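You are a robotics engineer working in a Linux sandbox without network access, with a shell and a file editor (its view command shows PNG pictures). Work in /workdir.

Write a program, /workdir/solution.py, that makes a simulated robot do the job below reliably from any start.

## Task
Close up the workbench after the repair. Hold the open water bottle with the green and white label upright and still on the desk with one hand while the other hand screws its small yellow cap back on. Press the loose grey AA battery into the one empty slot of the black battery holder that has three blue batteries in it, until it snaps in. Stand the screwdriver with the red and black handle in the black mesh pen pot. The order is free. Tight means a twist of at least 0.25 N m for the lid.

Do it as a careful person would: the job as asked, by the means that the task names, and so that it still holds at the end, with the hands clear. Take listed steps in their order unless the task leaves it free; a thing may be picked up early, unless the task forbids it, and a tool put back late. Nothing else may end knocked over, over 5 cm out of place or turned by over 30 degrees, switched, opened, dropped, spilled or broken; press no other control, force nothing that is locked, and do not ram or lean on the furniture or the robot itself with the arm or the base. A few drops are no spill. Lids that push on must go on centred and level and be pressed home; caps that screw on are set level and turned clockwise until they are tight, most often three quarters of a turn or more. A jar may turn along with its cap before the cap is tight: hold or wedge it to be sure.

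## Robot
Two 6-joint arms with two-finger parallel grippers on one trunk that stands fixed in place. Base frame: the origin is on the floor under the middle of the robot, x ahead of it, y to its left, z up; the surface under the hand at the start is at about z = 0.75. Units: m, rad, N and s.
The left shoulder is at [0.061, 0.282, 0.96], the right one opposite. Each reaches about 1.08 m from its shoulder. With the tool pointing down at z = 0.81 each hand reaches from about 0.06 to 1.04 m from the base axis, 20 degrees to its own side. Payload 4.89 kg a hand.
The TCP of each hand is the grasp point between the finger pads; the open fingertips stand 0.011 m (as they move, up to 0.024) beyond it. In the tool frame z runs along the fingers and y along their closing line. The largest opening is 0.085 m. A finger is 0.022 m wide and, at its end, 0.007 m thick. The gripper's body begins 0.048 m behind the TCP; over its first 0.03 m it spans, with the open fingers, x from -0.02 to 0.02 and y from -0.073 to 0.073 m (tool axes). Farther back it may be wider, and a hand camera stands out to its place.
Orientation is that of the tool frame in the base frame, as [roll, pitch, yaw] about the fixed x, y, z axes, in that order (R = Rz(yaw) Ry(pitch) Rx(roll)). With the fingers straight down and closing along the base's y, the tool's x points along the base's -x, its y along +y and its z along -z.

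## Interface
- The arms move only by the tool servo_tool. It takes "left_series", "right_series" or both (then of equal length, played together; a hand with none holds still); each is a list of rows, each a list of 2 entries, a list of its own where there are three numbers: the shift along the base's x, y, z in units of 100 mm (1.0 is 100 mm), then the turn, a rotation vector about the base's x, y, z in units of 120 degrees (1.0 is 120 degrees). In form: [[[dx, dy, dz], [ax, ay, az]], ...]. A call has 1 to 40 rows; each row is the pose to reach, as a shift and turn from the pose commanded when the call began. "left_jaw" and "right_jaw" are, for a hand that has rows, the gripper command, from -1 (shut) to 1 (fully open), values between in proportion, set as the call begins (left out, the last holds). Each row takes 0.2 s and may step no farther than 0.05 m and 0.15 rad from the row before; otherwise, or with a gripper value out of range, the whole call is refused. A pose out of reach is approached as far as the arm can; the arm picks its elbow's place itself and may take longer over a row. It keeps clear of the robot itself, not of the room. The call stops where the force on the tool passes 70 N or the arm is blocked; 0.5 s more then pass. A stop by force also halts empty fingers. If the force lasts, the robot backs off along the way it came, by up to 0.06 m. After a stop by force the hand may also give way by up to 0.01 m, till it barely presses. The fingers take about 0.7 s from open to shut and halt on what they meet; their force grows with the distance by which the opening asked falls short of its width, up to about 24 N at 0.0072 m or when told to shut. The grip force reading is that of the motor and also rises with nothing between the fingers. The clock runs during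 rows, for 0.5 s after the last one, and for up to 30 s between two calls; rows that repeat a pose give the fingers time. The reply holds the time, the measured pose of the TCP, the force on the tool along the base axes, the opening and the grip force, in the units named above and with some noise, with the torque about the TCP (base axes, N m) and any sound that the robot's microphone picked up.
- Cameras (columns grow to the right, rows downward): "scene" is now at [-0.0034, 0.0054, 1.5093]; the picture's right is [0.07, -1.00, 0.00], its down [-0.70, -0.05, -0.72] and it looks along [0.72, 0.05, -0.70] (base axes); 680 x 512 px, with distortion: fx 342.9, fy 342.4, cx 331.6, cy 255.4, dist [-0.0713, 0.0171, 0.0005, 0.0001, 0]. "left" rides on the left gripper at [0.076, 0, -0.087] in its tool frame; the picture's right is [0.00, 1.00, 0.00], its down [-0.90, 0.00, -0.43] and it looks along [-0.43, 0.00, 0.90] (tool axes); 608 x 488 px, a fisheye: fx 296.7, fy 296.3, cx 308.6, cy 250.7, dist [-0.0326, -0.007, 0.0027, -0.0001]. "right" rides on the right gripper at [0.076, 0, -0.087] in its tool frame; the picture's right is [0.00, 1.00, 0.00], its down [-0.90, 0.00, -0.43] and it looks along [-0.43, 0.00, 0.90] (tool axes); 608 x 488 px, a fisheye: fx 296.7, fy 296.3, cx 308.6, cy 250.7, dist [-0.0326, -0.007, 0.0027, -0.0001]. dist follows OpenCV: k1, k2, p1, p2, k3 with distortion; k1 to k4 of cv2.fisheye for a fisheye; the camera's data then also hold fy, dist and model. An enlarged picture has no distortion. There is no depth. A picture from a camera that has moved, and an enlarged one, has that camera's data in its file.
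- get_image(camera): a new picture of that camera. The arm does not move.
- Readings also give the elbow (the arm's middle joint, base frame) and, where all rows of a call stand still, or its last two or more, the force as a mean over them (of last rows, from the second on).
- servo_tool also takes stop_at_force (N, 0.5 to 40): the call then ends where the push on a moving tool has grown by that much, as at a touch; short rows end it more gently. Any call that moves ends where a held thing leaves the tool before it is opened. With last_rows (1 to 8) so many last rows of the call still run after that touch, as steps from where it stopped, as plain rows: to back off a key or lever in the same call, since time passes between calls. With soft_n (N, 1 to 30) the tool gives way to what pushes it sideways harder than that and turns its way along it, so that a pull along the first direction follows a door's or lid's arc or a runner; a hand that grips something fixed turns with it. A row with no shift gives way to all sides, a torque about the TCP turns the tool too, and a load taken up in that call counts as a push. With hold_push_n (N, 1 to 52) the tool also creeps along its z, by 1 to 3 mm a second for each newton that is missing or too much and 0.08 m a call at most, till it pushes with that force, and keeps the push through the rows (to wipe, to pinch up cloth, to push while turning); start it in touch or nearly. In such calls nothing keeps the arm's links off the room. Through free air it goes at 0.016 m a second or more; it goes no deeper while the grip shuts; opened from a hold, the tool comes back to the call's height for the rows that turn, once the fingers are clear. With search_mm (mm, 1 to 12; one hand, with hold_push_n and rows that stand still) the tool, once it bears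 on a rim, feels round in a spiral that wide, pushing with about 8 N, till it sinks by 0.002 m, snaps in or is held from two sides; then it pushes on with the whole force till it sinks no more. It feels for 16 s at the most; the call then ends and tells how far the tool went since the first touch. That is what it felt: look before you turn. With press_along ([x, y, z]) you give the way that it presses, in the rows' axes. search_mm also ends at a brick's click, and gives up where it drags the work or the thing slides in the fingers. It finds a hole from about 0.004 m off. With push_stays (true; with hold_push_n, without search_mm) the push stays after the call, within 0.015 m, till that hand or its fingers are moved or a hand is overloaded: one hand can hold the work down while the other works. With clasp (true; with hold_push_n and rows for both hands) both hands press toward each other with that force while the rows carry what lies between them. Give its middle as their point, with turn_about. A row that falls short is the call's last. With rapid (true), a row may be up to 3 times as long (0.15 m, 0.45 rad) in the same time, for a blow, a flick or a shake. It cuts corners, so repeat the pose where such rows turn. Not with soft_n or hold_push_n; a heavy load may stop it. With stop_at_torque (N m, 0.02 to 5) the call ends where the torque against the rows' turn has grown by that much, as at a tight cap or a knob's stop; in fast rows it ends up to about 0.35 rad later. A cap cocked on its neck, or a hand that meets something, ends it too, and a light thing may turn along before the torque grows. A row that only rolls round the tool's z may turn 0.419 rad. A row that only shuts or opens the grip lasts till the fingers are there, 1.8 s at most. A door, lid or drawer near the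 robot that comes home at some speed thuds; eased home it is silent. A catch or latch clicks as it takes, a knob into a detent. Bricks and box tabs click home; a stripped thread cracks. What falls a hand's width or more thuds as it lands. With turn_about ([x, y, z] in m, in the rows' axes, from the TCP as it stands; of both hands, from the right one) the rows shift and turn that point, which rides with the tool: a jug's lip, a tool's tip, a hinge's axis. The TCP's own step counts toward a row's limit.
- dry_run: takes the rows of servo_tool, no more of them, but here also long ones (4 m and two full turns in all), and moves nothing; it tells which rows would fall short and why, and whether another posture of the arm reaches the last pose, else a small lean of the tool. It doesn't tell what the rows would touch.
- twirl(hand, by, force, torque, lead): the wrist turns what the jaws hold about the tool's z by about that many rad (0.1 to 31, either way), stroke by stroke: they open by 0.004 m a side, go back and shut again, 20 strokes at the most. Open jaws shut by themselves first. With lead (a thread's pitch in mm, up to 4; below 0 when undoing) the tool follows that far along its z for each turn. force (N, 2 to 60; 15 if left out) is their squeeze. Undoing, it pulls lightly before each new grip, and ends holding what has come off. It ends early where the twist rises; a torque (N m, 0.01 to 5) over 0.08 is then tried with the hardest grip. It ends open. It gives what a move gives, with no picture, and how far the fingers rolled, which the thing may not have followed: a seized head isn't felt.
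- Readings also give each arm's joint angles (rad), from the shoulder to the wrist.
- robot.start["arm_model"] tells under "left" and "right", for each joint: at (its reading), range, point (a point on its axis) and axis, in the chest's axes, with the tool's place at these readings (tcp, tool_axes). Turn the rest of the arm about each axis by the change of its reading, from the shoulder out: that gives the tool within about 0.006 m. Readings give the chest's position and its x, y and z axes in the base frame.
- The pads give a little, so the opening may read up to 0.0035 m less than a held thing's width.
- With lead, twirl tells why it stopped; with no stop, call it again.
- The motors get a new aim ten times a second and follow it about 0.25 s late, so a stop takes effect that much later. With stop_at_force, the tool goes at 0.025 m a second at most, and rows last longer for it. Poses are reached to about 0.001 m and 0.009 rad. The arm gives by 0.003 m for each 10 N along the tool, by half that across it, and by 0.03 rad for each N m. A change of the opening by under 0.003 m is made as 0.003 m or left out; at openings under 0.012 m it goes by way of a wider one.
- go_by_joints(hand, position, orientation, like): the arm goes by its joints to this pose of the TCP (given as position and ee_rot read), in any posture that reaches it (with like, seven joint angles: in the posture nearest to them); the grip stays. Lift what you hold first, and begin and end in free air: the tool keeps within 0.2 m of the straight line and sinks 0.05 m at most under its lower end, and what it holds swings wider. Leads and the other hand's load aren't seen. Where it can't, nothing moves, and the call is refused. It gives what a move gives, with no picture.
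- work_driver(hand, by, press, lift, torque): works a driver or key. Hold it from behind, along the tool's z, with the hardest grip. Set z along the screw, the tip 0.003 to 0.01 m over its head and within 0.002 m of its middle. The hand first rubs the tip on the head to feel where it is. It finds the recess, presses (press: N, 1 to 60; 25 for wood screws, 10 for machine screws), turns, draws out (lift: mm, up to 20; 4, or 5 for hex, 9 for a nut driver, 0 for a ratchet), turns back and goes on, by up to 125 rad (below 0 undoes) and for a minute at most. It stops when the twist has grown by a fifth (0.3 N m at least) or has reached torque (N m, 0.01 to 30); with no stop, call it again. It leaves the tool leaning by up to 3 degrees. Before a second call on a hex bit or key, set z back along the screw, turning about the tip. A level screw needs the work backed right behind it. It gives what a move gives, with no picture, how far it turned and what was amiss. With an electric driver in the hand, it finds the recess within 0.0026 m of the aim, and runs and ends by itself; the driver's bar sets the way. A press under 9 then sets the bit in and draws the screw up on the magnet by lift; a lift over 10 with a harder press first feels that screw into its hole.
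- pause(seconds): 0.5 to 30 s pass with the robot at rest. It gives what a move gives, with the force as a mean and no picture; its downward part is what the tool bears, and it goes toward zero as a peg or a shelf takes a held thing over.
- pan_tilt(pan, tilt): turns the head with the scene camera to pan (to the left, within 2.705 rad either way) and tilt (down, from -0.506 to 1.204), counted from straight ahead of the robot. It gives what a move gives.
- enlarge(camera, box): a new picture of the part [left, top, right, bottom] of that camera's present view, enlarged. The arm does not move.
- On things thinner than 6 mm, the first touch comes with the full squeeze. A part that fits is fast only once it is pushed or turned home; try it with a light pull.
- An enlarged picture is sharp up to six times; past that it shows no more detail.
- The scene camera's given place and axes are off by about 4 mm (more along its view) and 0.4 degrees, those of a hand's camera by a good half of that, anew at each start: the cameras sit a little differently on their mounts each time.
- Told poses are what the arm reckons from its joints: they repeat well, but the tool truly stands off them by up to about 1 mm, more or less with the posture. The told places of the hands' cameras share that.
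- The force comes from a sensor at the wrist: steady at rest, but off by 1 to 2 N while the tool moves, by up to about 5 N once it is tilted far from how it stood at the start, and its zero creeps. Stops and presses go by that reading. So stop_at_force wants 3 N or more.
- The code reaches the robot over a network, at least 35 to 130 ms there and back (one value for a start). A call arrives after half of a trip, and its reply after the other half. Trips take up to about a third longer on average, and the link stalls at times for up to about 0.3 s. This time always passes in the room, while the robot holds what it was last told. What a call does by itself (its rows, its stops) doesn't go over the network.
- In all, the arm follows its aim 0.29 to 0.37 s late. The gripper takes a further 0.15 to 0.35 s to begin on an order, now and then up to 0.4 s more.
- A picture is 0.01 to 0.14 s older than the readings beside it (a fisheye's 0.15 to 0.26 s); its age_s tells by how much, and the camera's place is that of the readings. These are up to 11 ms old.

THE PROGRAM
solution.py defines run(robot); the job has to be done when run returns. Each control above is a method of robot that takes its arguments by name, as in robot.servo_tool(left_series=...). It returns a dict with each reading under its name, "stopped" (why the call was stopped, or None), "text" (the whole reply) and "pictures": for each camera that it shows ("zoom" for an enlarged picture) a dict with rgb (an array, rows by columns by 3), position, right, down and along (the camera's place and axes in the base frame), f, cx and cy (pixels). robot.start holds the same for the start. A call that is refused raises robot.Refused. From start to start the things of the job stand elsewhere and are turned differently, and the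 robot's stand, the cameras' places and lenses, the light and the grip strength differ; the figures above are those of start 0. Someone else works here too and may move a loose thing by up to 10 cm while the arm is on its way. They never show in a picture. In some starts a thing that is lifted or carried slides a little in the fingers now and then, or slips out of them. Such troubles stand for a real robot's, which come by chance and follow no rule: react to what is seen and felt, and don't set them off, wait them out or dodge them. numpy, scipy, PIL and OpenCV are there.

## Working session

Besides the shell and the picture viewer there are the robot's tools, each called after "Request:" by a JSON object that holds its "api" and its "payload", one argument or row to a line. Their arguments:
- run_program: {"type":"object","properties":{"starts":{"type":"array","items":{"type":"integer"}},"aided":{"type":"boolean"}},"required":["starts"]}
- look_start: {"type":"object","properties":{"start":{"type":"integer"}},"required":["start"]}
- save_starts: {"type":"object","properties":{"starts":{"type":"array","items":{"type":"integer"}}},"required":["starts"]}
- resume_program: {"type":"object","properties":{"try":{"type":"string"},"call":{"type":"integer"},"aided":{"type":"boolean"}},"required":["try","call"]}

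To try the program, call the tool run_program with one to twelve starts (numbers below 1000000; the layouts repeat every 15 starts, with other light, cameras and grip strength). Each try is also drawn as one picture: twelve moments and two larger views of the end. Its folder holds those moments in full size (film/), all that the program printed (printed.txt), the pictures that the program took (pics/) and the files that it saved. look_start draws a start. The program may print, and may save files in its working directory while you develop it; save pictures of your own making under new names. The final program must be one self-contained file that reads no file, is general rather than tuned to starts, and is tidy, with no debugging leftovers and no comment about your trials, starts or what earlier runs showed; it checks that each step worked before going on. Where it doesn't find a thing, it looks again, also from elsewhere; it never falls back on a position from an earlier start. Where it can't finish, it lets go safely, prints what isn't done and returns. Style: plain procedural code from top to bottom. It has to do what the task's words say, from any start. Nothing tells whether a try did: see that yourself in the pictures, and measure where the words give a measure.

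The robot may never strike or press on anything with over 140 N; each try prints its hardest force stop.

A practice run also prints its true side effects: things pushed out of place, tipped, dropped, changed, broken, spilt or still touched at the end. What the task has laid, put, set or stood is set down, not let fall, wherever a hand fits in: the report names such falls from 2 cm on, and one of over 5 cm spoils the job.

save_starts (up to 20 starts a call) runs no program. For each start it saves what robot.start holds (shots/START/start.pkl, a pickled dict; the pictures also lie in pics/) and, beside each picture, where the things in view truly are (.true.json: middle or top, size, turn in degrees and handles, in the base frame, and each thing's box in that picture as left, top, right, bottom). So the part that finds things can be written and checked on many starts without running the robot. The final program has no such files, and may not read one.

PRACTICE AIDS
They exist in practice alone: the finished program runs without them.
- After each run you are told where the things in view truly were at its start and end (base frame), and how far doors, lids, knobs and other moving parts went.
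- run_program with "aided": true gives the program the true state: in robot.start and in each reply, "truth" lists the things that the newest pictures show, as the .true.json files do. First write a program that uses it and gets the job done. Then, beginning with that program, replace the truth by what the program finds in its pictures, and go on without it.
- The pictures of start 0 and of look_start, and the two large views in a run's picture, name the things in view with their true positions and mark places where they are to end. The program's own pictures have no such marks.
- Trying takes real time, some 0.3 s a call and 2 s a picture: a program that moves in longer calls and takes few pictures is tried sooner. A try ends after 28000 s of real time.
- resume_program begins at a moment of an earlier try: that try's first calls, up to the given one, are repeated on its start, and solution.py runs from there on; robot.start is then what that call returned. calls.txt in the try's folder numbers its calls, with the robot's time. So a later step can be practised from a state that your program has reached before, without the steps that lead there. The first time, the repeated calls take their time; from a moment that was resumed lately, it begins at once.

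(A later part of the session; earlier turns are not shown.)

```bash
cd /workdir && sed -n 1,420p dev/p4_jobs.py
```

```text
# ---------------------------------------------------------------- taking, carrying and putting down

WIDTH = {"cap": 2 * CAP_RADIUS, "battery": 2 * CELL_RADIUS, "screwdriver": 0.021}


def in_fingers(p, frame, thing):
    """A thing's middle and axis in the tool's frame, once the fingers have centred it."""
    between = vec(1, 0, 1)
    return {"at": frame.T @ (thing["at"] - p) * between, "axis": unit(frame.T @ thing["axis"] * between)}


def carried(hand):
    """The middle and axis of what a hand carries, in the base frame."""
    p, frame = pose(hand)
    return {"at": p + frame @ held[hand]["at"], "axis": frame @ held[hand]["axis"]}


def pose_for(thing, at, axis, closing):
    """The tool's pose that brings a thing in the fingers to a place and axis, the fingers closing along a line."""
    closing, y = unit(closing - axis * (axis @ closing)), vec(0, 1, 0)
    frame = (np.column_stack([axis, closing, np.cross(axis, closing)])
             @ np.array([thing["axis"], y, np.cross(thing["axis"], y)]))
    return at - frame @ thing["at"], frame


def level_pose(thing, at, axis):
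    """The same for a long thing that is to lie level, with the fingers pointing down."""
    return min((pose_for(thing, at, axis, sign * np.cross(UP, axis)) for sign in (1, -1)), key=lambda place: place[1][2, 2])


def tip_height(p, frame, opening):
    """How high the lowest corner of the fingertips is over the desk."""
    corner = 0.011 * abs(frame[2, 0]) + (opening / 2 + 0.007) * abs(frame[2, 1])
    return p[2] + finger_reach(opening) * frame[2, 2] - corner - state["desk"]


def tips(hand):
    return tip_height(*pose(hand), reading(hand, "opening"))


def holds(hand, name):
    return abs(reading(hand, "opening") - WIDTH[name]) < 0.005 and reading(hand, "grip_force") > 8


def close_view(hand, name, thing):
    p, frame = pose(hand)
    middle = thing["at"] + np.mean(WATCHED[name][:2]) * thing["axis"]
    return in_tool(hand_view(hand, p + frame @ middle, 0.04), p, frame)


def grip(hand, name, thing):
    """Shut the fingers on a thing and note how it looks between them."""
    set_jaw(hand, 0.0)
    require(holds(hand, name), f"the fingers missed the {name}")
    first = in_fingers(*pose(hand), thing)
    held[hand] = dict(first, name=name, first=first, view=close_view(hand, name, first))
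    things.pop(name, None)


def follow(hand):
    """Make sure that a hand still has its thing, and measure how far that has slid since it was gripped."""
    name, first = held[hand]["name"], held[hand]["first"]
    require(holds(hand, name), f"the {name} slipped out")
    slide, agreement = slide_between(held[hand]["view"], close_view(hand, name, first), name, first)
    require(agreement > 0.4, f"the {name} has shifted too far in the fingers")
    held[hand].update(at=slid(first["at"], slide), axis=turn(vec(0, 1, 0), slide[2]) @ first["axis"])


def let_go(hand, play_room):
    """Open the fingers, first barely so that the thing settles between them."""
    width = WIDTH[held.pop(hand)["name"]]
    set_jaw(hand, width + 0.004)
    set_jaw(hand, width + play_room)


def grasp_ways(name, axis):
    """Ways to come at a thing that lies with this axis, the best first: the camera's side, lean, roll and cost."""
    if name == "battery":
        return [(bearing(sign * axis), lean, 0.0, 0.008 * (sign > 0 or lean > 0) + 0.0003 * abs(lean))
                for sign in (-1, 1) for lean in (0, -12, 12, 30, 40, 50, 60)]
    if name == "screwdriver":
        ways = [(bearing(axis), lean, 0.0004 * abs(40 - lean)) for lean in (40, 50, 30, 15, 0)]
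        ways += [(bearing(-axis), lean, 0.0004 * (45 + lean)) for lean in (-25, -15, 0)]
        return [(side, lean, roll, cost + 0.08 * abs(roll)) for side, lean, cost in ways for roll in (0.0, 0.2, -0.2)]
    if axis[2] > 0.5:
        return [(side, lean, 0.0, 0.0005 * abs(lean)) for side in ANY_SIDE for lean in (0, 10, -10, 20, -20, 30)]
    sides = ANY_SIDE if axis[2] < -0.5 else [bearing(-axis), bearing(axis)]
    return [(side, lean, 0.0, 0.02 * (lean != 50) + 0.02 * max(heading(side) @ axis, 0))
            for side in sides for lean in (50, 0, 25, -20)]


def grasp_poses(name, thing, side, lean, roll):
    """The pose that takes a thing with the fingertips just off the desk, and the poses that lead in."""
    frame = turn(heading(side), roll) @ tool_frame(side, np.radians(lean))
    point = thing["at"] - 0.050 * thing["axis"] * (name == "screwdriver")
    if name == "cap":
        point = point + frame[:, 0] * frame[2, 0] * (0.008 if abs(thing["axis"][2]) > 0.5 else -0.008)
    p = point - frame[:, 2] * (0.0025 + tip_height(point, frame, WIDTH[name]) / frame[2, 2])
    return [(p - frame[:, 2] * back, frame) for back in (0.0, 0.04, 0.08)]


def plan_grasp(hand, name):
    """The best grasp; a thing that lies right at the clutter has itself shown that there is room there."""
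    around, options = surroundings(hand, ignore=[name]), []
    around["back"] = max(around["back"], things[name]["at"][0] + 0.05)
    for *way, cost in grasp_ways(name, things[name]["axis"]):
        poses = grasp_poses(name, things[name], *way)
        options.append((cost + wrist_cost(hand, *poses[0]), poses))
    return choose(hand, options, WIDTH[name] + 0.02, around)


def pick_up(hand, name):
    """Take a thing off the desk, looking at it again on the way down, and lift it a little."""
    require(not held, "the hands are not free")
    set_jaw(hand, WIDTH[name] + 0.02)
    overlook(hand, name)
    if look_of(name, things[name]["axis"]) == "cap":
        things[name]["axis"] = -UP if shows_hollow(hand) else UP
    _, room, poses = plan_grasp(hand, name)
    require(room > 0, f"there is no room to take the {name}")
    travel(hand, *poses[-1])
    planned, wanted = things[name]["at"], in_fingers(*poses[0], things[name])
    for back in (0.025, 0.015):
        require(sight(hand, name) and level_distance(things[name]["at"], planned) < 0.012, f"the {name} has moved")
        p, frame = pose_for(wanted, things[name]["at"], things[name]["axis"], poses[0][1][:, 1])
        settle(hand, p - back * frame[:, 2], frame)
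    if feel_towards(hand, p, force=6.0, step=0.005):
        require(np.linalg.norm(pose(hand)[0] - p) < 0.005, f"the fingers met something beside the {name}")
        withdraw(hand, 0.002)
    grip(hand, name, things[name])
    move(hand, pose(hand)[0] + 0.025 * UP, step=0.008)
    follow(hand)


def plan_rest(hand):
    """The best way to lay what a hand carries on open desk, so that it can well be taken again; the cap top up."""
    name, here = held[hand]["name"], carried(hand)["at"]
    around, options = surroundings(hand), []
    spots = [spot for spot in state["bare"] if gap_to_posts(np.array([[*spot, 0.0]]), around["posts"]) > 0.05]
    for spot in sorted(spots, key=lambda spot: level_distance(spot, here))[:40]:
        for way in map(heading, np.radians(np.arange(0, 360, 45))):
            for axis in (UP, way, -UP) if name == "cap" else (way,):
                at = at_height(spot, MIDDLE_HEIGHT[look_of(name, axis)])
                p, frame = level_pose(held[hand], at, way) if axis is way else pose_for(held[hand], at, axis, way)
                if frame[2, 2] < -0.3:
                    again = grasp_poses(name, {"at": at, "axis": axis}, *grasp_ways(name, axis)[0][:3])
                    poses = [(p, frame), *again[::2], (p - 0.05 * frame[:, 2], frame), (p + 0.04 * UP, frame)]
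                    cost = 0.02 * (1 - axis[2] + level_distance(spot, here)) - 0.001 * frame[:, 1] @ pose(hand)[1][:, 1]
                    options.append((cost + wrist_cost(hand, p, frame), poses))
    return choose(hand, options, WIDTH[name] + 0.02, around)


def put_down(hand):
    name = held[hand]["name"]
    _, room, poses = plan_rest(hand)
    require(room > 0, f"there is no room to put the {name} down")
    travel(hand, *poses[-1])
    touched = feel_towards(hand, poses[0][0] - 0.015 * UP)
    laid = carried(hand)
    if not touched or pose(hand)[0][2] - poses[0][0][2] > 0.012:
        state["bare"] = [spot for spot in state["bare"] if level_distance(spot, laid["at"]) > 0.1]
        require(False, "the desk was not felt where it should be")
    axis = np.round(laid["axis"][2]) * UP if abs(laid["axis"][2]) > 0.7 else heading(bearing(laid["axis"]))
    things[name] = {"at": at_height(laid["at"], MIDDLE_HEIGHT[look_of(name, axis)]), "axis": axis}
    let_go(hand, 0.016)
    withdraw(hand, 0.05)


def touch_top(hand, spot, height, frame):
    """Come down with the fingers shut on a top that should be about this high; gives its height."""
    set_jaw(hand, 0.0)
    p = at_height(spot, height + finger_reach(0.0))
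    settle(hand, p + 0.012 * UP, frame)
    feel_towards(hand, p - 0.012 * UP, step=0.001)
    return tips(hand)


# ---------------------------------------------------------------- the bottle's cap

LOOSE_CAP_TOP = BOTTLE_HEIGHT + CAP_HEIGHT / 2
TIGHT = 0.34  # N m at the wrist: the twist asked for, and a margin


def take_cap(hand):
    """Take the cap top up; one that lies otherwise is first rolled over on the desk, a quarter turn at a time."""
    for _ in range(6):
        pick_up(hand, "cap")
        if carried(hand)["axis"][2] > 0.9:
            return
        put_down(hand)
    require(False, "the cap would not lie top up")


def plan_hold(hand):
    """The best way to take the bottle from the side, under the hand that will turn the cap."""
    bottle, options = things["bottle"]["at"], []
    for side in np.radians(np.arange(0, 360, 10)):
        for dip in np.radians([14, 21, 28]):
            for camera_up in (False, True):
                frame = tool_frame(side, np.pi / 2 - dip) * (1 if camera_up else vec(-1, -1, 1))
                p = at_height(bottle, 0.11) - 0.003 * heading(side)
                poses = [(p - back * heading(side), frame) for back in (0.0, 0.04, 0.075)]
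                poses.append((poses[-1][0] + 0.12 * UP, frame))
                options.append((wrist_cost(hand, p, frame) + 0.005 * dip * (1 + camera_up), poses))
    around = surroundings(hand, ignore=["bottle", "cap"])
    capping = [body_balls(OTHER[hand], at_height(bottle, BOTTLE_HEIGHT + 0.015), tool_frame(side), 0.04)
               for side in np.radians(np.arange(0, 360, 45))]
    around["other"] = np.vstack([balls[4:23] for balls in capping] + [capping[0]])
    return choose(hand, options, FULL_OPENING, around)


def hold_bottle(hand):
    """Close a hand round the bottle while the other hand's camera watches that it stays where it was."""
    require(sight(OTHER[hand], "bottle"), "the bottle is no longer there")
    _, room, poses = plan_hold(hand)
    require(room > 0, "there is no room to hold the bottle")
    watch(OTHER[hand], "bottle", poses)
    set_jaw(hand, FULL_OPENING)
    for place in (poses[3], poses[2]):
        travel(hand, *place)
        require(not has_moved(OTHER[hand], "bottle"), "the bottle has moved")
    state["steady"] = hand
    require(not feel_towards(hand, poses[0][0], step=0.005), "the hand met something beside the bottle")
    settle(hand, *poses[0])
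    set_jaw(hand, 2 * BOTTLE_RADIUS + 0.003)
    require(set_jaw(hand, 2 * BOTTLE_RADIUS - 0.011) > 2 * BOTTLE_RADIUS - 0.008, "the fingers missed the bottle")


def let_go_of_bottle():
    hand, state["steady"] = state["steady"], None
    set_jaw(hand, max(2 * BOTTLE_RADIUS + 0.003, reading(hand, "opening")))
    set_jaw(hand, FULL_OPENING)
    p, frame = pose(hand)
    move(hand, p - 0.075 * heading(bearing(frame[:, 2])), step=0.01)


def over_neck(hand):
    """Bring the hand upright over the held bottle and place the neck exactly."""
    options = []
    for frame in map(tool_frame, ANY_SIDE):
        poses = [(at_height(things["bottle"]["at"], BOTTLE_HEIGHT + up), frame) for up in (0.02, 0.085)]
        options.append((wrist_cost(hand, *poses[0]), poses))
    _, room, poses = choose(hand, options, WIDTH["cap"] + 0.016, surroundings(hand, ignore=["bottle"]))
    require(room > 0, "there is no room over the bottle")
    travel(hand, *poses[1])
    require(sight(hand, "bottle"), "the bottle's neck was not seen")
    return at_height(things["bottle"]["at"], BOTTLE_HEIGHT), poses[1][1]


def set_cap_on(hand):
    """Set the cap level on the neck, feeling round for it if it comes down on the rim."""
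    for _ in range(3):
        neck, upright = over_neck(hand)
        for up in (0.025, 0.012):
            follow(hand)
            p, frame = pose_for(held[hand], neck, UP, upright[:, 1])
            settle(hand, p + up * UP, frame)
        require(feel_towards(hand, p - 0.007 * UP, step=0.001), "the bottle's neck was not felt")
        if carried(hand)["at"][2] - neck[2] > 0.003:
            hold_still(hand, hold_push_n=6, search_mm=5, press_along=[0, 0, -1])
        if carried(hand)["at"][2] - neck[2] < 0.003:
            let_go(hand, 0.012)
            loose.remove("cap")
            move(hand, pose(hand)[0] + 0.035 * UP)
            return neck, upright
        move(hand, pose(hand)[0] + 0.03 * UP, step=0.008)
    require(False, "the cap would not sit on the neck")


def straddle_cap(hand, neck):
    """From a touch on the cap's top, open the fingers and lower them to its sides."""
    frame = tool_frame(bearing(pose(hand)[1][:, 0]))
    top = tips(hand)
    move(hand, pose(hand)[0] + 0.004 * UP)
    set_jaw(hand, WIDTH["cap"] + 0.012)
    settle(hand, at_height(neck, top - 0.0105 + finger_reach(WIDTH["cap"])), frame)


def tighten(hand):
    """Turn the cap on by small steps till the wrist feels that it is tight; tells if it got there."""
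    rest = reading(hand, "torque")[2]
    set_jaw(hand, 0.0)
    for _ in range(30):
        if reading(hand, "torque")[2] - rest >= TIGHT:
            return True
        p, frame = pose(hand)
        play(hand, [(p, turn(UP, -0.012) @ frame)] * 3)
    return False


def screw_cap_down(hand, neck, frame):
    """Screw the cap tight and check that it went down the thread; one that did not is taken off again."""
    before = touch_top(hand, neck, LOOSE_CAP_TOP, frame)
    if before < LOOSE_CAP_TOP - 0.008:
        loose.append("cap")
        require(False, "the cap is not on the bottle")
    straddle_cap(hand, neck)
    for _ in range(3):
        command("twirl", hand=hand, by=7.0, force=12, torque=0.08, lead=3.0)
        tight = tighten(hand)
        set_jaw(hand, WIDTH["cap"] + 0.012)
        if tight:
            break
    withdraw(hand, 0.025)
    after = touch_top(hand, neck, LOOSE_CAP_TOP, tool_frame(bearing(pose(hand)[1][:, 0])))
    if tight and (before - after > 0.0015 or after < LOOSE_CAP_TOP - 0.002):
        return withdraw(hand, 0.05)
    straddle_cap(hand, neck)
    command("twirl", hand=hand, by=-9.0, force=20, lead=-3.0)
    grip(hand, "cap", {"at": pose(hand)[0] - (finger_reach(WIDTH["cap"]) - 0.004) * UP, "axis": UP})
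    if feel_towards(hand, pose(hand)[0] + 0.02 * UP, force=6.0):
        let_go(hand, 0.012)
    else:
        loose.append("cap")
    require(False, "the cap did not screw down")


def cap_bottle():
    require("bottle" in things, "the bottle was not found")
    steady = "left" if plan_hold("left")[0] > plan_hold("right")[0] - 0.008 else "right"
    hand = OTHER[steady]
    if "cap" in loose:
        take_cap(hand)
    overlook(hand, "bottle")
    hold_bottle(steady)
    screw_cap_down(hand, *(set_cap_on(hand) if "cap" in loose else over_neck(hand)))


# ---------------------------------------------------------------- the battery

CELL_TOP = 0.019  # where the fingertips meet the batteries that are home in the holder


def take_battery(hand):
    """Take the battery with the fingers upright and its minus end toward the camera; else lay it down to try anew."""
    other_end = 1.0
    for _ in range(4):
        pick_up(hand, "battery")
        upright = pose(hand)[1][2, 0] < 0.1
        if upright:
            battery = carried(hand)
            near = np.sign(held[hand]["axis"][0])
            end = battery["at"] + near * battery["axis"] * CELL_LENGTH / 2
            rim = rim_darkness(hand_view(hand, end, 0.02), end, near * battery["axis"])
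            minus = rim > min(0.25, other_end + 0.08)
            for record in (held[hand], held[hand]["first"]):
                record["axis"] = record["axis"] * (-near if minus else near)
            if minus:
                return
            other_end = rim
        put_down(hand)
    require(False, "the battery's ends could not be told apart")


def lay_in_slot(hand):
    """Lower the battery into the slot, shifting it lengthwise if it comes down on an end wall."""
    overlook(hand, "holder", [bearing(-things["holder"]["axis"])])
    for shift in (0.0, 0.0025, -0.0025, 0.0):
        follow(hand)
        slot = things["holder"]
        move(hand, *level_pose(held[hand], at_height(slot["at"], 0.07) + 0.035 * slot["axis"], slot["axis"]))
        require(sight(hand, "holder") and level_distance(things["holder"]["at"], slot["at"]) < 0.012,
                "the holder has moved")
        slot = things["holder"]
        for height in (0.045, 0.034):
            follow(hand)
            p, frame = level_pose(held[hand], at_height(slot["at"], height) + shift * slot["axis"], slot["axis"])
            settle(hand, p, frame)
        require(feel_towards(hand, p - 0.022 * UP, step=0.001), "the holder was not felt")
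        if min(tips(hand) - CELL_TOP, carried(hand)["at"][2] - state["desk"] - 0.0235) < 0.0018:
            break
    move(hand, pose(hand)[0] + 0.001 * UP)
    let_go(hand, 0.008)
    loose.remove("battery")
    move(hand, pose(hand)[0] + 0.03 * UP)


def press_home(hand):
    """Press the battery till it snaps in; one that lies askew is taken out again."""
    slot = things["holder"]
    frame = tool_frame(bearing(-slot["axis"]))
    top = touch_top(hand, slot["at"], CELL_TOP + 0.005, frame)
    for force in (16, 26, 36):
        if CELL_TOP + 0.002 < top < CELL_TOP + 0.008:
            hold_still(hand, 10, hold_push_n=force)
            top = tips(hand)
    withdraw(hand, 0.012)
    if abs(top - CELL_TOP) <= 0.002:
        return
    loose.append("battery")
    require(top > CELL_TOP, "the battery is not in the slot")
    set_jaw(hand, WIDTH["battery"] + 0.016)
    feel_towards(hand, at_height(slot["at"], CELL_TOP + finger_reach(WIDTH["battery"])), step=0.001)
    withdraw(hand, 0.0015)
    grip(hand, "battery", {"at": at_height(slot["at"], top - CELL_RADIUS), "axis": slot["axis"]})
    require(False, "the battery lay askew in the slot")


def fit_battery():
    if "holder" not in things:
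        find_holder()
    hand = "left" if things["holder"]["at"][1] > 0 else "right"
    if "battery" in loose:
        take_battery(hand)
        lay_in_slot(hand)
    else:
        look_down(hand, things["holder"]["at"], [bearing(-things["holder"]["axis"])])
    press_home(hand)


# ---------------------------------------------------------------- the screwdriver


def plan_pot(hand, thing):
    """The best way to lower a screwdriver, held like this, tip first and leaning a little into the pot."""
    floor, options = at_height(things["pot"]["at"], 0.004), []
    rim = np.array([[floor[0], floor[1], POT_RADIUS, POT_HEIGHT]])
    for side in np.radians(np.arange(0, 360, 45)):
```

```bash
cd /workdir && sed -n 420,530p dev/p4_jobs.py; cat dev/p3_look.py
```

```text
    for side in np.radians(np.arange(0, 360, 45)):
        axis = -(UP * np.cos(0.22) + heading(side) * np.sin(0.22))
        for closing in map(heading, ANY_SIDE):
            p, frame = pose_for(thing, floor - axis * DRIVER_LENGTH / 2, axis, closing)
            poses = [(p, frame), (p + 0.06 * UP, frame), (p - 0.05 * frame[:, 2], frame), (p + 0.125 * UP, frame)]
            if gap_to_posts(hand_balls(p, frame, 0.045), rim) > 0.004:
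                options.append((wrist_cost(hand, p, frame) + 0.01 * (1 + frame[2, 2]), poses))
    return choose(hand, options, 0.045, surroundings(hand, ignore=["screwdriver", "pot"]))


def screwdriver_worth(hand):
    """How well a hand could both take the screwdriver and stand it in the pot."""
    worth, _, poses = plan_grasp(hand, "screwdriver")
    return min(worth, plan_pot(hand, in_fingers(*poses[0], things["screwdriver"]))[0])


def red_over_pot(hand):
    """Whether the hand's camera sees the screwdriver's red handle over the pot's rim."""
    middle = at_height(things["pot"]["at"], POT_HEIGHT)
    view = hand_view(hand, middle, 0.07)
    red = [level_map(view, colours(view)["red"], middle, 55, 0.001, height) for height in np.arange(0.085, 0.125, 0.004)]
    return np.nan_to_num(red).max() > 0.5


def stand_screwdriver():
    require("screwdriver" in things and "pot" in things, "the screwdriver or the pot was not found")
    hand = "left" if screwdriver_worth("left") > screwdriver_worth("right") + 0.005 else "right"
    pick_up(hand, "screwdriver")
    overlook(hand, "pot")
    follow(hand)
    _, room, poses = plan_pot(hand, held[hand])
    require(room > 0, "there is no room at the pot")
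    watch(OTHER[hand], "pot", poses)
    travel(hand, *poses[-1])
    p, frame = poses[0]
    middle, axis = p + frame @ held[hand]["at"], frame @ held[hand]["axis"]
    follow(hand)
    p, frame = pose_for(held[hand], middle, axis, frame[:, 1])
    settle(hand, p + 0.12 * UP, frame)
    require(not has_moved(OTHER[hand], "pot"), "the pot has moved")
    touched = feel_towards(hand, p - 0.015 * UP, step=0.005)
    require(touched and pose(hand)[0][2] - p[2] < 0.012, "the screwdriver did not reach the pot's floor")
    require(not has_moved(OTHER[hand], "pot"), "the pot has moved")
    let_go(hand, 0.025)
    state["potted"] = True
    withdraw(hand, 0.06)
    require(red_over_pot(hand) or red_over_pot(OTHER[hand]), "the screwdriver was not seen in the pot")
    loose.remove("screwdriver")


# ---------------------------------------------------------------- the whole job


def clear_hand(hand):
    """Let go of the bottle or put down what the hand still carries, and take the hand out of the way."""
    if hand == state["steady"]:
        let_go_of_bottle()
        return go_home(hand)
    if hand in held and not holds(hand, held[hand]["name"]):
        del held[hand]
    if hand not in held and reading(hand, "opening") > 0.003 and reading(hand, "grip_force") > 8:
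        set_jaw(hand, reading(hand, "opening") + 0.012)
    p, frame = pose(hand)
    if p[2] < state["desk"] + 0.26 and frame[2, 2] < -0.1:
        move(hand, in_reach(hand, p, 0.28), step=0.015)
    if hand in held:
        put_down(hand)
    go_home(hand)


def clear_hands():
    """Clear both hands, the one at the bottle last, and each once more if it was hindered."""
    waiting = sorted(HANDS, key=lambda hand: hand == state["steady"])
    for hand in waiting * 2:
        try:
            if hand in waiting:
                clear_hand(hand)
                waiting.remove(hand)
        except (RuntimeError, state["robot"].Refused) as trouble:
            print(f"While clearing the hands: {trouble}.")


def run(robot):
    state.update(robot=robot, reading=robot.start, desk=0.75, back=0.45, steady=None, potted=False,
                 mount={hand: np.zeros(6) for hand in HANDS}, cast={camera: np.zeros(2) for camera in HANDS + ("scene",)})
    things.clear()
    held.clear()
    loose[:] = ["bottle", "pot", "cap", "battery", "screwdriver"]
    jobs = [("find the things", survey), ("cap the bottle", cap_bottle), ("fit the battery", fit_battery),
            ("stand the screwdriver in the pot", stand_screwdriver)]
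    tries, upset = dict.fromkeys([words for words, _ in jobs], 0), False
    clear_hands()
    while jobs and tries[jobs[0][0]] < 5:
        words, job = jobs.pop(0)
        tries[words] += 1
        try:
            if upset and job is not survey:
                search_further(best_finds(strip_tour(0.15, (0.0,)), loose))
            job()
            upset = False
        except (RuntimeError, robot.Refused) as trouble:
            print(f"Could not yet {words}: {trouble}.")
            jobs.insert(0 if job is survey else len(jobs), (words, job))
            upset = True
        clear_hands()
    for words, _ in jobs:
        print(f"Not done: {words}.")


# ---------------------------------------------------------------- looking round the desk

ANY_SIDE = np.radians(np.arange(0, 360, 20))
LOOK_HEIGHT = 0.36


def look_down(hand, spot, sides=ANY_SIDE):
    """Hold the hand high over a spot, its camera toward one of these bearings, and take a wide picture."""
    p, facing = in_reach(hand, spot, LOOK_HEIGHT), pose(hand)[1][:, 0]
    options = [(wrist_cost(hand, p, tool_frame(side)) + 0.002 * (1 - facing @ heading(side)), [(p, tool_frame(side))])
               for side in sides]
    _, room, poses = choose(hand, options, FULL_OPENING, surroundings(hand))
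    require(room > 0, f"the {hand} hand cannot get over the desk there")
    travel(hand, *poses[0])
    return hand_view(hand, at_height(spot, 0.0), 0.27)


def tour(x, ys, swings=(0.0,)):
    """Wide pictures from a row of places, each taken by the hand on that side; yields each with its place."""
    for hand in HANDS:
        mine = [y for y in ys if (y > np.mean(ys)) == (hand == "left")]
        for index, y in enumerate(sorted(mine, key=lambda y: -y * SIDE[hand])):
            swing = swings[index % len(swings)] * SIDE[hand]
            yield look_down(hand, vec(x, y, 0), [np.pi + swing]), vec(x, y, 0)
        go_home(hand)


def map_desk(views):
    """From the bare wood: where the clutter begins, how far the free strip runs and where things can be laid."""
    grid = desk_grid()
    seen = np.sum([np.isfinite(sample(view, np.float32(view["rgb"][..., 1]), grid)) for view in views], axis=0)
    wood = np.sum([np.linalg.norm(grain_hues(view) - WOOD, axis=2) < 0.1 for view in views], axis=0) / np.maximum(seen, 1)
    share = wood.sum(axis=0) / np.maximum((seen > 0).sum(axis=0), 250)
    fullest = np.convolve(share, np.ones(51), "same").argmax()
    require(share[fullest] > 0.3, "the desk was not found")
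    end = fullest + np.argmax(share[fullest:] < 0.6 * np.median(share[max(fullest - 25, 0):fullest + 26]))
    wood[:, end:] = 0
    bare = cv2.distanceTransform(np.uint8(wood > 0.4), cv2.DIST_L2, 3) * 0.002 > 0.06
    require(bare.any(), "the desk has no free stretch")
    ys = grid[(wood > 0.4).sum(axis=1) > 50, 0, 1]
    state.update(back=grid[0, end - 1, 0], bare=grid[::15, ::15][bare[::15, ::15]], strip=(ys.min() + 0.14, ys.max() - 0.07))


def best_finds(looks, names, reach=0.27):
    """Note the surest find of each thing in these views; gives the names of those not found."""
    sureness = dict.fromkeys(names, 1.0)
    for view, spot in looks:
        for name in names:
            if sureness[name] < 1.7:
                sure, thing = detect(view, name, spot, reach)
                if sure > sureness[name]:
                    sureness[name], things[name] = sure, thing
    return [name for name in names if sureness[name] == 1.0]


def strip_tour(depth, swings):
    return list(tour(state["back"] - depth, np.linspace(*state["strip"], 6), swings))


def search_further(names):
    """Look for things that the first tour missed: with the head, then along the strip's front and back."""
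    if names:
        spots = [vec(state["back"] - 0.17, y, state["desk"]) for y in np.linspace(*state["strip"], 4)]
        views = [head_view(spot, 0.22) for spot in spots]
        balance(views)
        names = best_finds(zip(views, spots), names)
    for depth, swings in ((0.24, (0.7, -0.7)), (0.04, (-0.7, 0.7))):
        if names:
            names = best_finds(strip_tour(depth, swings), names)
    for name in names:
        print(f"The {name} was not found.")


def survey():
    """Learn the cameras' casts and mounts, the desk's free strip and the places of the loose things."""
    first = [view for view, _ in tour(0.44, (0.40, 0.13, -0.13, -0.40))]
    for hand in HANDS:
        balance([view for view in first if view["camera"] == hand])
    map_desk(first)
    looks = strip_tour(0.15, (0.0, 1.2, -1.2))
    for hand in HANDS:
        mine = [(view, spot) for view, spot in looks if view["camera"] == hand]
        views = [view for view in first if view["camera"] == hand] + [view for view, _ in mine]
        state["mount"][hand] = fit_mount(views, np.mean([spot for _, spot in mine], axis=0))
    looks = [(mounted(view, state["mount"][view["camera"]]), spot) for view, spot in looks]
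    search_further(best_finds(looks, loose))


def find_holder():
    """Go over the clutter, row by row, till the holder shows."""
    for depth, swing in ((0.2, 0.0), (0.05, 0.6), (0.22, -0.6)):
        for look in tour(state["back"] + depth, (0.36, 0.12, -0.12, -0.36), (swing,)):
            if not best_finds([look], ["holder"]):
                return go_home(look[0]["camera"])
    require(False, "the battery holder was not found")


def glance(view, name):
    """Bring a thing's place up to date if this wide picture shows it, there or moved; tells if it does."""
    for reach in (0.01, 0.14):
        sure, thing = detect(view, name, things[name]["at"], reach)
        if sure > 1:
            things[name] = thing
            return True
    return False


def sight(hand, name):
    """Place a thing exactly, from where the hand is; tells if it was seen."""
    for wide_first in (False, True):
        if wide_first and not glance(hand_view(hand, things[name]["at"], 0.16), name):
            return False
        at, look = things[name]["at"], look_of(name, things[name]["axis"])
        sure, thing = detect(hand_view(hand, at, SPAN[look] + 0.02), name, at, 0.008, look)
        if sure > 0.7:
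            things[name] = thing
            return True
    return False


def shows_hollow(hand):
    """Whether the cap, lying flat under the hand, has its open side up."""
    at = things["cap"]["at"]
    return matches(hand_view(hand, at, 0.04), "hollow", at, 0.005, 0.0004, [0.0])[0][0] > LEAST_FIT["hollow"]


def has_moved(hand, name):
    """Whether a thing shows somewhere else than where it was last placed."""
    was = things[name]
    if sight(hand, name) and level_distance(was["at"], things[name]["at"]) > 0.008:
        return True
    things[name] = was
    return False


def overlook(hand, name, sides=ANY_SIDE):
    """Go high over a thing, and bring its place and those of its neighbours up to date."""
    require(name in things, f"the {name} was not found")
    for _ in range(3):
        spot = things[name]["at"]
        view = look_down(hand, spot, sides)
        for other in things:
            if other != name and other in loose and level_distance(things[other]["at"], spot) < 0.3:
                glance(view, other)
        require(glance(view, name) or sight(hand, name), f"the {name} is no longer there")
        if level_distance(things[name]["at"], spot) < 0.04:
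            break


def watch(hand, name, busy):
    """Bring a hand to where its camera sees a thing past the other arm, in each of that arm's busy poses."""
    target = things[name]["at"]
    around = surroundings(hand)
    around["other"] = np.vstack([around["other"]] + [body_balls(OTHER[hand], *place, FULL_OPENING) for place in busy])
    options = []
    for side, way, distance in np.mgrid[2.1:4.3:1.05, 0:6.2:np.pi / 6, 0.06:0.31:0.06].reshape(3, -1).T:
        p, frame = at_height(target + distance * heading(way), LOOK_HEIGHT), tool_frame(side)
        eye = p + frame @ LENS_PLACE
        across, down, along = (target - eye) @ frame @ LENS_AXES
        if abs(across) < along and abs(down) < 0.8 * along:
            line = np.c_[np.linspace(eye, target, 20), np.linspace(0, 0.03, 20)][4:-2]
            own = np.vstack([hand_balls(p, frame, reading(hand, "opening")), load_balls(hand, p, frame)])
            hidden = max(-gap_between(line, np.vstack([around["other"], own])), -gap_to_posts(line, posts([name])), 0)
            options.append((wrist_cost(hand, p, frame) + 0.03 * level_distance(eye, target) + 0.4 * hidden, [(p, frame)]))
    _, room, poses = choose(hand, options, FULL_OPENING, around)
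    require(room > 0, f"the {hand} hand has no place to watch the {name} from")
    travel(hand, *poses[0])
```

```bash
cd /workdir && cat dev/p2_cam.py dev/p3_see.py dev/p3_track.py
```

```text
# ---------------------------------------------------------------- cameras

LENS_PLACE = vec(0.076, 0.0, -0.087)
LENS_AXES = np.array([[0.0, 1.0, 0.0], [-0.9022, 0.0, -0.4311], [-0.4311, 0.0, 0.9022]]).T


def mounted(view, mount):
    """A view with its camera shifted and turned a little, in the camera's own axes."""
    return dict(view, eye=view["eye"] + view["axes"] @ mount[:3], axes=view["axes"] @ turn(mount[3:], 1.0))


def project(view, points):
    local = (points - view["eye"]) @ view["axes"]
    return local[..., :2] / np.maximum(local[..., 2:], 1e-3) * view["f"] + view["centre"]


def rays(view, pixels):
    flat = (pixels - view["centre"]) / view["f"]
    return np.concatenate([flat, np.ones_like(flat[..., :1])], axis=-1) @ view["axes"].T


def on_level(view, pixels, z):
    """Where the rays through these pixels meet a level plane."""
    way = rays(view, pixels)
    return view["eye"] + way * (z - view["eye"][2]) / np.minimum(way[..., 2:], -1e-3)


def enlarged(camera, middle, half):
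    height, width = state["robot"].start["pictures"][camera]["rgb"].shape[:2]
    half = int(np.clip(half, 30, height / 2 - 1))
    u, v = int(np.clip(middle[0], half, width - half)), int(np.clip(middle[1], half, height - half))
    picture = command("enlarge", camera=camera, box=[u - half, v - half, u + half, v + half])["pictures"]["zoom"]
    return {"rgb": np.asarray(picture["rgb"]), "camera": camera, "eye": np.array(picture["position"]),
            "axes": np.column_stack([picture["right"], picture["down"], picture["along"]]),
            "f": picture["f"], "centre": vec(picture["cx"], picture["cy"])}


def hand_view(hand, point, radius):
    """An enlarged picture, from where the hand is, of a ball round a point."""
    p, frame = pose(hand)
    lens = state["robot"].start["pictures"][hand]
    local = (frame.T @ (point - p) - LENS_PLACE) @ LENS_AXES
    off_axis = np.arctan2(np.linalg.norm(local[:2]), local[2])
    middle = vec(lens["cx"], lens["cy"]) + lens["f"] * off_axis * unit(local[:2] + 1e-9)
    view = enlarged(hand, middle, lens["f"] * np.arctan(radius / np.linalg.norm(local)))
    return mounted(dict(view, eye=p + frame @ LENS_PLACE, axes=frame @ LENS_AXES), state["mount"][hand])


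def head_view(point, radius):
    """Turn the head to a point and take an enlarged picture of a ball round it."""
    lens = state["robot"].start["pictures"]["scene"]
    way = point - np.array(lens["position"])
    dip = np.arctan2(-way[2], np.linalg.norm(way[:2]))
    tilt = min(dip, 1.2)
    command("pan_tilt", pan=float(bearing(way)), tilt=float(tilt))
    middle = vec(lens["cx"], lens["cy"] + lens["f"] * np.tan(dip - tilt))
    return enlarged("scene", middle, lens["f"] * radius / np.linalg.norm(way))


def sample(view, image, points):
    """An image's values where these points show; NaN outside the picture."""
    pixels = project(view, points).astype(np.float32).reshape(len(points), -1, 2)
    return cv2.remap(image, pixels, None, cv2.INTER_LINEAR, borderValue=np.nan).reshape(points.shape[:-1])


def level_grid(middle, count, pitch, height):
    """Points on a level plane, count of them to each side of the middle: rows along y, columns along x."""
    xs, ys = np.meshgrid(*[np.arange(-count, count + 1) * pitch] * 2)
    return at_height(middle, height) + np.dstack([xs, ys, 0 * xs])


def level_map(view, image, middle, count, pitch, height):
    """An image laid flat on such a plane."""
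    blur = 0.35 * pitch * view["f"] / np.linalg.norm(at_height(middle, height) - view["eye"])
    return sample(view, cv2.GaussianBlur(image, (0, 0), blur), level_grid(middle, count, pitch, height))


def grain_matches(views, middle):
    """Where patches of the desk's grain show in pairs of views: rows of the two views and the two pixels."""
    grid, flats, found = level_grid(middle, 480, 0.0007, 0.0), [], []
    for view in views:
        flat = sample(view, np.log(view["rgb"].astype(np.float32).sum(axis=2) + 20), grid)
        flats.append(cv2.GaussianBlur(flat, (0, 0), 1.0) - cv2.GaussianBlur(flat, (0, 0), 4.0))
    for first, second in zip(*np.triu_indices(len(views), 1)):
        for row, column in np.mgrid[48:913:32, 48:913:32].reshape(2, -1).T:
            patch = flats[first][row - 22:row + 23, column - 22:column + 23]
            window = flats[second][row - 46:row + 47, column - 46:column + 47]
            if grid[row, column, 0] > state["back"] - 0.015 or np.isnan(patch.sum() + window.sum()):
                continue
            fits = cv2.matchTemplate(window, patch, cv2.TM_CCOEFF_NORMED)
            _, best, _, (u, v) = cv2.minMaxLoc(fits)
            if best > 0.6 and 0 < min(u, v) and max(u, v) < 48:
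                before, after = vec(fits[v, u - 1], fits[v - 1, u]), vec(fits[v, u + 1], fits[v + 1, u])
                shift = vec(u, v) - 24 + (before - after) / (2 * (before + after - 2 * best) - 1e-9)
                found.append([first, second, *project(views[first], grid[row, column]),
                              *project(views[second], grid[row, column] + 0.0007 * vec(*shift, 0))])
    return np.array(found).reshape(-1, 6)


def fit_mount(views, middle):
    """How a hand's camera sits off its nominal place, from views of the desk that have to agree."""
    pairs = grain_matches(views, middle)
    usual = np.repeat([0.003, 0.005], 3)

    def misfit(size):
        gaps = np.zeros((len(pairs), 3))
        for index, view in enumerate(views):
            for side, sign in ((0, 1), (1, -1)):
                rows = pairs[:, side] == index
                pixels = pairs[rows, 2 + 2 * side:4 + 2 * side]
                gaps[rows] += sign * on_level(mounted(view, size * usual), pixels, state["desk"])
        return np.append(gaps[:, :2] / 0.0005, 0.1 * np.sqrt(len(pairs) + 100) * size)

    rough = least_squares(misfit, np.zeros(6), loss="soft_l1").x
    return least_squares(misfit, rough, loss="cauchy").x * usual


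# ---------------------------------------------------------------- finding things in a picture

WOOD = vec(0.27, -0.10)  # the desk's red and blue against its green, as logarithms


def ramp(values, zero, one):
    return np.clip((values - zero) / (one - zero), 0, 1)


def light_and_hue(view, blur):
    """The logarithms of a picture's green, and of its red and blue against that, less the camera's cast."""
    logs = np.log(cv2.GaussianBlur(view["rgb"].astype(np.float32), (0, 0), blur) + 6)
    return logs[..., 1], logs[..., ::2] - logs[..., 1:2] - np.float32(state["cast"][view["camera"]])


def desk_grid():
    return level_grid(vec(0.5, 0.0, 0.0), 350, 0.002, 0.0)


def grain_hues(view):
    """The hue at each point of the desk's grid that shows streaks along the desk, as wood does; else NaN."""
    grid = desk_grid()
    light = sample(view, light_and_hue(view, 0.8)[0], grid)
    across, along = [np.nan_to_num(cv2.Sobel(light, -1, *way)) ** 2 for way in ((1, 0), (0, 1))]
    streaks = cv2.GaussianBlur((across - along) / (across + along + 0.002), (0, 0), 5)
    hue = light_and_hue(view, 3)[1]
    return np.dstack([np.where(streaks > 0.3, sample(view, hue[..., k].copy(), grid), np.nan) for k in (0, 1)])


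def balance(views):
    """Take a camera's colour cast from the bare wood in its pictures."""
    hues, wood = np.vstack([grain_hues(view)[::3, ::3].reshape(-1, 2) for view in views]), WOOD
    for radius in (0.2, 0.14, 0.10, 0.08, 0.06):
        wood = np.median(np.vstack([wood, hues[np.linalg.norm(hues - wood, axis=1) < radius]]), axis=0)
    state["cast"][views[0]["camera"]] += wood - WOOD


def colours(view):
    """Maps of how much each pixel has of the colours that tell the things apart."""
    if "colours" not in view:
        light, hue = light_and_hue(view, 0.8)
        a, b = hue[..., 0], hue[..., 1]
        green = ramp(-(a + b) / 2, -0.05, 0.08) * ramp(a, 0.28, 0.16)
        plain = ramp(a, 0.5, 0.4) * ramp(b, -0.36, -0.26) * ramp(b, 0.2, 0.12)
        view["colours"] = {
            "yellow": ramp(b, -0.3, -0.65) * ramp(a, 0.65, 0.5) * ramp(a, -0.2, -0.05),
            "red": ramp(a, 0.5, 0.8) * ramp(b, -0.45, -0.25),
            "blue": ramp(b, -0.1, 0.4) * ramp(a, 0.9, 0.7),
            "green": green, "plain": plain,
            "pale": np.maximum(plain * ramp(a - b, 0.4, 0.25), green),
            "grey": np.maximum(ramp(a - b, 0.6, 0.0), 0.8 * green),
            "dark": ramp(light, 5.5, 1.8)}
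    return view["colours"]


def ring(inner, outer):
    return lambda u, v, slant: np.minimum(np.hypot(u, v) - inner, outer - np.hypot(u, v))


def boxes(*limits):
    return lambda u, v, slant: np.max([np.min([u - u0, u1 - u, v - v0, v1 - v], axis=0)
                                       for u0, u1, v0, v1 in limits], axis=0)


def round_wheel(inner, outer):
    """A band between two distances from the outline that the cap has on its side, seen at a slant."""
    def shape(u, v, slant):
        w = np.linspace(-16, 16, 17)[:, None, None]
        out = np.maximum(abs(u - slant[0] * w) - 6.5, np.hypot(v - slant[1] * w, w) - 16).min(axis=0)
        return np.minimum(out - inner, outer - out)
    return shape


def stripes(half_length, half_width, *middles):
    return [(-half_length, half_length, v - half_width, v + half_width) for v in middles]


# What each thing looks like, in mm along its axis (u) and to the left of it (v). Each mark is
# a colour, a height over the desk, where it is, where it is not, and the least contrast that counts.
# The holder's middle is its empty slot, and its axis points to that slot's plus end.
# The "wheel" is the cap on its side, and the "hollow" is what the cap shows when it is upside down.
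BLUE_CELLS = (14.9, -14.9, -29.8)
END_WALLS = [(25.5, 28, -36, 21), (-28, -25.5, -36, 21)]
MARKS = {
    "cap": [("yellow", 7, ring(-9, 17.5), ring(19, 28), 0.3), ("plain", 3, ring(23, 34), ring(-9, 14), 0.3)],
    "wheel": [("yellow", 16, round_wheel(-30, 0), round_wheel(1.5, 5), 0.3),
              ("plain", 16, round_wheel(6, 16), round_wheel(-30, -2), 0.3)],
    "hollow": [("dark", 13, ring(10.5, 13), ring(14, 15.4), 0.03)],
    "bottle": [("yellow", 200, ring(13.3, 16), ring(17.5, 24), 0.15),
               ("yellow", 200, ring(13.3, 16), ring(-9, 8), 0.15), ("pale", 90, ring(-9, 30), None, 0.2)],
    "capped": [("yellow", 210, ring(-9, 17), ring(19, 26), 0.3), ("pale", 90, ring(24, 30), None, 0.2)],
    "pot": [("grey", 4, ring(-9, 38), ring(42, 48), 0.1), ("dark", 96, ring(38.3, 40.5), ring(42, 45), 0.025),
            ("pale", 4, ring(-9, 36), None, 0.2)],
    "screwdriver": [("red", 15, boxes((-55, -18, -7, 7)), boxes((-85, -60, -9, 9), (-2, 20, -9, 9)), 0.1),
                    ("dark", 10, boxes((-70, -15, -9.5, 9.5), (-15, 4, -7, 7)),
                     boxes((-70, 4, 12, 17), (-70, 4, -17, -12), (-83, -73, -9, 9), (6, 16, -9, 9)), 0.05),
                    ("grey", 9, boxes((8, 70, -1.5, 1.5)), boxes((8, 70, 3, 6), (8, 70, -6, -3)), 0.06)],
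    "battery": [("green", 11, boxes(*stripes(24, 7, 0)), boxes(*stripes(34, 3, 12, -12)), 0.05),
                ("grey", 7, boxes(*stripes(24, 7.2, 0)), boxes(*stripes(24, 2.7, 10.3, -10.3)), 0.08),
                ("grey", 13, boxes((14, 24.5, -4, 4), (-24.5, -14, -4, 4)),
                 boxes((24.5, 32, -4, 4), (-32, -24.5, -4, 4)), 0.08),
                ("plain", 0, ring(30, 40), None, 0.2)],
    "holder": [("dark", 16, boxes(*stripes(23, 7, 0)), boxes(*stripes(24, 4.5, *BLUE_CELLS)), 0.04),
               ("dark", 14, boxes(*stripes(24, 1.2, 22.4, 7.4, -7.4, -22.4, -37.2)),
                boxes(*stripes(24, 4.5, *BLUE_CELLS)), 0.04),
               ("dark", 17, boxes(*END_WALLS), boxes(*stripes(24, 4.5, *BLUE_CELLS)), 0.04),
               ("blue", 16, boxes(*stripes(24.5, 6.5, *BLUE_CELLS)), boxes(*stripes(23, 6, 0), *END_WALLS), 0.08)]}
SPAN = {"cap": 0.035, "wheel": 0.04, "hollow": 0.016, "bottle": 0.031, "capped": 0.031, "pot": 0.049,
        "screwdriver": 0.087, "battery": 0.041, "holder": 0.05}
TURNS = {"wheel": 180, "screwdriver": 360, "battery": 180, "holder": 360}
LEAST_FIT = {"cap": 0.55, "wheel": 0.65, "hollow": 0.35, "bottle": 0.15, "capped": 0.35, "pot": 0.22,
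             "screwdriver": 0.25, "battery": 0.25, "holder": 0.19}
MIDDLE_HEIGHT = {"cap": CAP_HEIGHT / 2, "wheel": CAP_RADIUS, "bottle": 0.2, "capped": 0.2, "pot": 0.05,
                 "screwdriver": HANDLE_RADIUS, "battery": CELL_RADIUS, "holder": 0.01}


def mean_and_spread(flat, area):
    kernel = (area / area.sum()).astype(np.float32)
    mean = cv2.filter2D(flat, -1, kernel)
    return mean, np.maximum(cv2.filter2D(flat ** 2, -1, kernel) - mean ** 2, 0)


def matches(view, look, middle, reach, pitch, angles, count=1):
    """The best fits (0 to 1) of a thing's marks within reach of a point, each with its place and angle."""
    cells, border = int(reach / pitch), int(SPAN[look] / pitch) + 1
    flats = [level_map(view, colours(view)[colour], middle, cells + border, pitch, height / 1000)
             for colour, height, *_ in MARKS[look]]
    allowed = cv2.blur(np.isfinite(flats[0]).astype(np.float32), (border + 1, border + 1)) > 0.99
    if look != "holder":
        allowed &= level_grid(middle, cells + border, pitch, 0.0)[..., 0] < state["back"] + 0.025
    flats = np.nan_to_num(flats)
    xs, ys = np.meshgrid(*[np.arange(-border, border + 1) * pitch * 1000] * 2)
    fits = np.array([allowed] * len(angles), np.float32)
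    for fit, angle in zip(fits, angles):
        u, v = xs * np.cos(angle) + ys * np.sin(angle), ys * np.cos(angle) - xs * np.sin(angle)
        slant = turn(UP, -angle) @ (view["eye"] - middle) / (view["eye"] - middle)[2]
        for flat, (_, _, inside, outside, least) in zip(flats, MARKS[look]):
            (high, spread), (low, other) = [mean_and_spread(flat, ramp(shape(u, v, slant), -500 * pitch, 500 * pitch))
                                            if shape else (0, 0) for shape in (inside, outside)]
            fit *= np.maximum(high - low, 0) / np.sqrt((high - low) ** 2 + 2 * (spread + other) + least ** 2)
    fits = fits[:, border:-border, border:-border]
    best, found = fits.max(axis=0), []
    for _ in range(count):
        _, peak, _, (column, row) = cv2.minMaxLoc(best)
        found.append((peak, middle + pitch * vec(column - cells, row - cells, 0), angles[fits[:, row, column].argmax()]))
        cv2.circle(best, (column, row), int(0.02 / pitch), 0, -1)
    return found


def look_of(name, axis):
    """The marks by which a thing that lies with this axis is known."""
    if name == "cap" and abs(axis[2]) < 0.5:
        return "wheel"
    return "capped" if name == "bottle" and "cap" not in loose else name


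def detect(view, name, middle, reach, look=None):
    """The best find of a thing within reach of a point: how sure it is (1 is enough), and its place and axis."""
    if look is None:
        looks = sorted({look_of(name, axis) for axis in (UP, heading(0.0))})
        return max((detect(view, name, middle, reach, look) for look in looks), key=lambda find: find[0])
    turns, angles = look in TURNS, -np.radians(np.arange(0, TURNS.get(look, 1), 10))
    found = matches(view, look, middle, reach, 0.0022 if turns else 0.0015, angles, 4)
    if look == "wheel":
        found = matches(view, look, found[0][1], 0.008, 0.0015, angles)
    for pitch, spread in ((0.001, 2.5), (0.0004, 0.8)):
        swings = np.radians(spread * np.arange(-2 * turns, 2 * turns + 1))
        found = [max((matches(view, look, at, 4.5 * pitch, pitch, angle + swings)[0]
                      for fit, at, angle in found if fit >= 0.3 * found[0][0]), key=lambda find: find[0])]
    fit, at, angle = found[0]
    axis = heading(angle) if turns else UP
    if name in ("cap", "battery") and name in things and axis @ things[name]["axis"] < 0:
        axis = -axis
    return fit / LEAST_FIT[look], {"at": at_height(at, MIDDLE_HEIGHT[look]), "axis": axis}


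# ---------------------------------------------------------------- following a thing in the fingers

# The part of each thing that is watched, as a cylinder (its ends along the axis and its radius),
# and the colour difference that shows its outline or its print whatever the light.
WATCHED = {"cap": (-CAP_HEIGHT / 2, CAP_HEIGHT / 2, CAP_RADIUS, (0, 1, -1)),
           "battery": (-0.025, 0.025, CELL_RADIUS, (0, 1, -1)),
           "screwdriver": (-0.062, -0.002, 0.009, (1, -1, 0))}
USUAL_SLIDE = vec(0.004, 0.004, 0.12, 0.3)  # along x, along z, swing, roll about its own axis


def edges(view, name, blur):
    """The edges of a thing's colour in a picture, all brought to about one strength."""
    tint = view["rgb"].astype(np.float32) @ np.float32(WATCHED[name][3])
    band = cv2.GaussianBlur(tint, (0, 0), blur) - cv2.GaussianBlur(tint, (0, 0), 2.5 * blur)
    return band / np.sqrt(cv2.GaussianBlur(band ** 2, (0, 0), 3 * blur) + 30.0)


def in_tool(view, p, frame):
    return dict(view, eye=frame.T @ (view["eye"] - p), axes=frame.T @ view["axes"])


def watched_points(view, name, thing):
    """Where the picture's rays meet a held thing; of the plain cap, only those along its outline."""
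    first, last, radius, _ = WATCHED[name]
    height, width = view["rgb"].shape[:2]
    ways = rays(view, np.mgrid[0:width:4, 0:height:4].reshape(2, -1).T.astype(float))
    depths = (thing["at"] - view["eye"]) @ view["axes"][:, 2] + np.arange(-0.05, 0.05, 0.0005)
    offsets = (view["eye"] - thing["at"] + ways[:, None] * depths[:, None]).astype(np.float32)
    along = offsets @ thing["axis"]
    out = np.linalg.norm(np.cross(offsets, thing["axis"]), axis=2) - radius
    rounded = (out + along - last) / np.sqrt(2) + 0.0016
    outside = np.max([out, first - along, along - last, rounded], axis=0)
    nearest = outside.min(axis=1)
    step, used = (outside < 0).argmax(axis=1), nearest < -0.001
    if name == "cap":
        step, used = outside.argmin(axis=1), abs(nearest + 0.0003) < 0.0012
    return (thing["at"] + offsets[np.arange(len(ways)), step])[used, None]


def slid(points, slide):
    """Points of a held thing after it slid along the pads and swung about the closing line at the fingertips."""
    pivot = vec(0, 0, 0.018)
    return (points - pivot) @ turn(vec(0, 1, 0), slide[2]).T + pivot + vec(slide[0], 0, slide[1])


def slide_between(before, after, name, thing):
    """How a held thing has slid between two pictures, and how well (up to 1) they then agree."""
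    points = watched_points(before, name, thing)
    tries = np.mgrid[-2.5:2.6:0.2, -1.5:1.6:1.5, -1.5:1.6:1.5, -2:2.1:0.5].reshape(4, -1).T
    for blur in (6.0, 4.0) if name == "screwdriver" else (4.0, 2.5, 1.6):
        wanted, seen = sample(before, edges(before, name, blur), points).ravel(), edges(after, name, blur)

        def misfit(size):
            rolled = thing["at"] + (points - thing["at"]) @ turn(thing["axis"], size[3] * USUAL_SLIDE[3]).T
            found = sample(after, seen, slid(rolled, size * USUAL_SLIDE)).ravel()
            return np.append(np.nan_to_num(found - wanted, nan=1.0) / np.sqrt(len(points)), 0.1 * size)

        def slopes(size):
            return np.column_stack([(misfit(size + step) - misfit(size - step)) / 0.04 for step in 0.02 * np.eye(4)])

        tries = [least_squares(misfit, size, slopes, max_nfev=15).x
                 for size in sorted(tries, key=lambda size: np.sum(misfit(size) ** 2))[:4]]
    size = min(tries, key=lambda size: np.sum(misfit(size) ** 2))
    return size * USUAL_SLIDE, 1 - np.sum(misfit(size) ** 2) / (2 * np.nanvar(wanted))


def rim_darkness(view, end, outward):
    """How plainly an end of the battery has the dark rim that only its minus end has round the metal."""
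    across = unit(np.cross(UP, outward))
    angles = np.radians(np.arange(-110, 111, 10))[:, None]
    spokes = np.sin(angles) * across + np.cos(angles) * np.cross(across, outward)
    circles = np.array([radius * spokes for radius in (0.0042, 0.0063, 0.0082)])
    light = np.log(cv2.GaussianBlur(view["rgb"][..., 0].astype(np.float32), (0, 0), 0.7) + 6)
    contrasts = []
    for out, aside in np.mgrid[-0.003:0.0031:0.00015, -0.002:0.0021:0.0003].reshape(2, -1).T:
        metal, rim, beside = sample(view, light, end + out * outward + aside * across + circles)
        contrasts.append(np.percentile(np.nan_to_num(np.minimum(metal, beside) - rim), 30))
    return max(contrasts)
```

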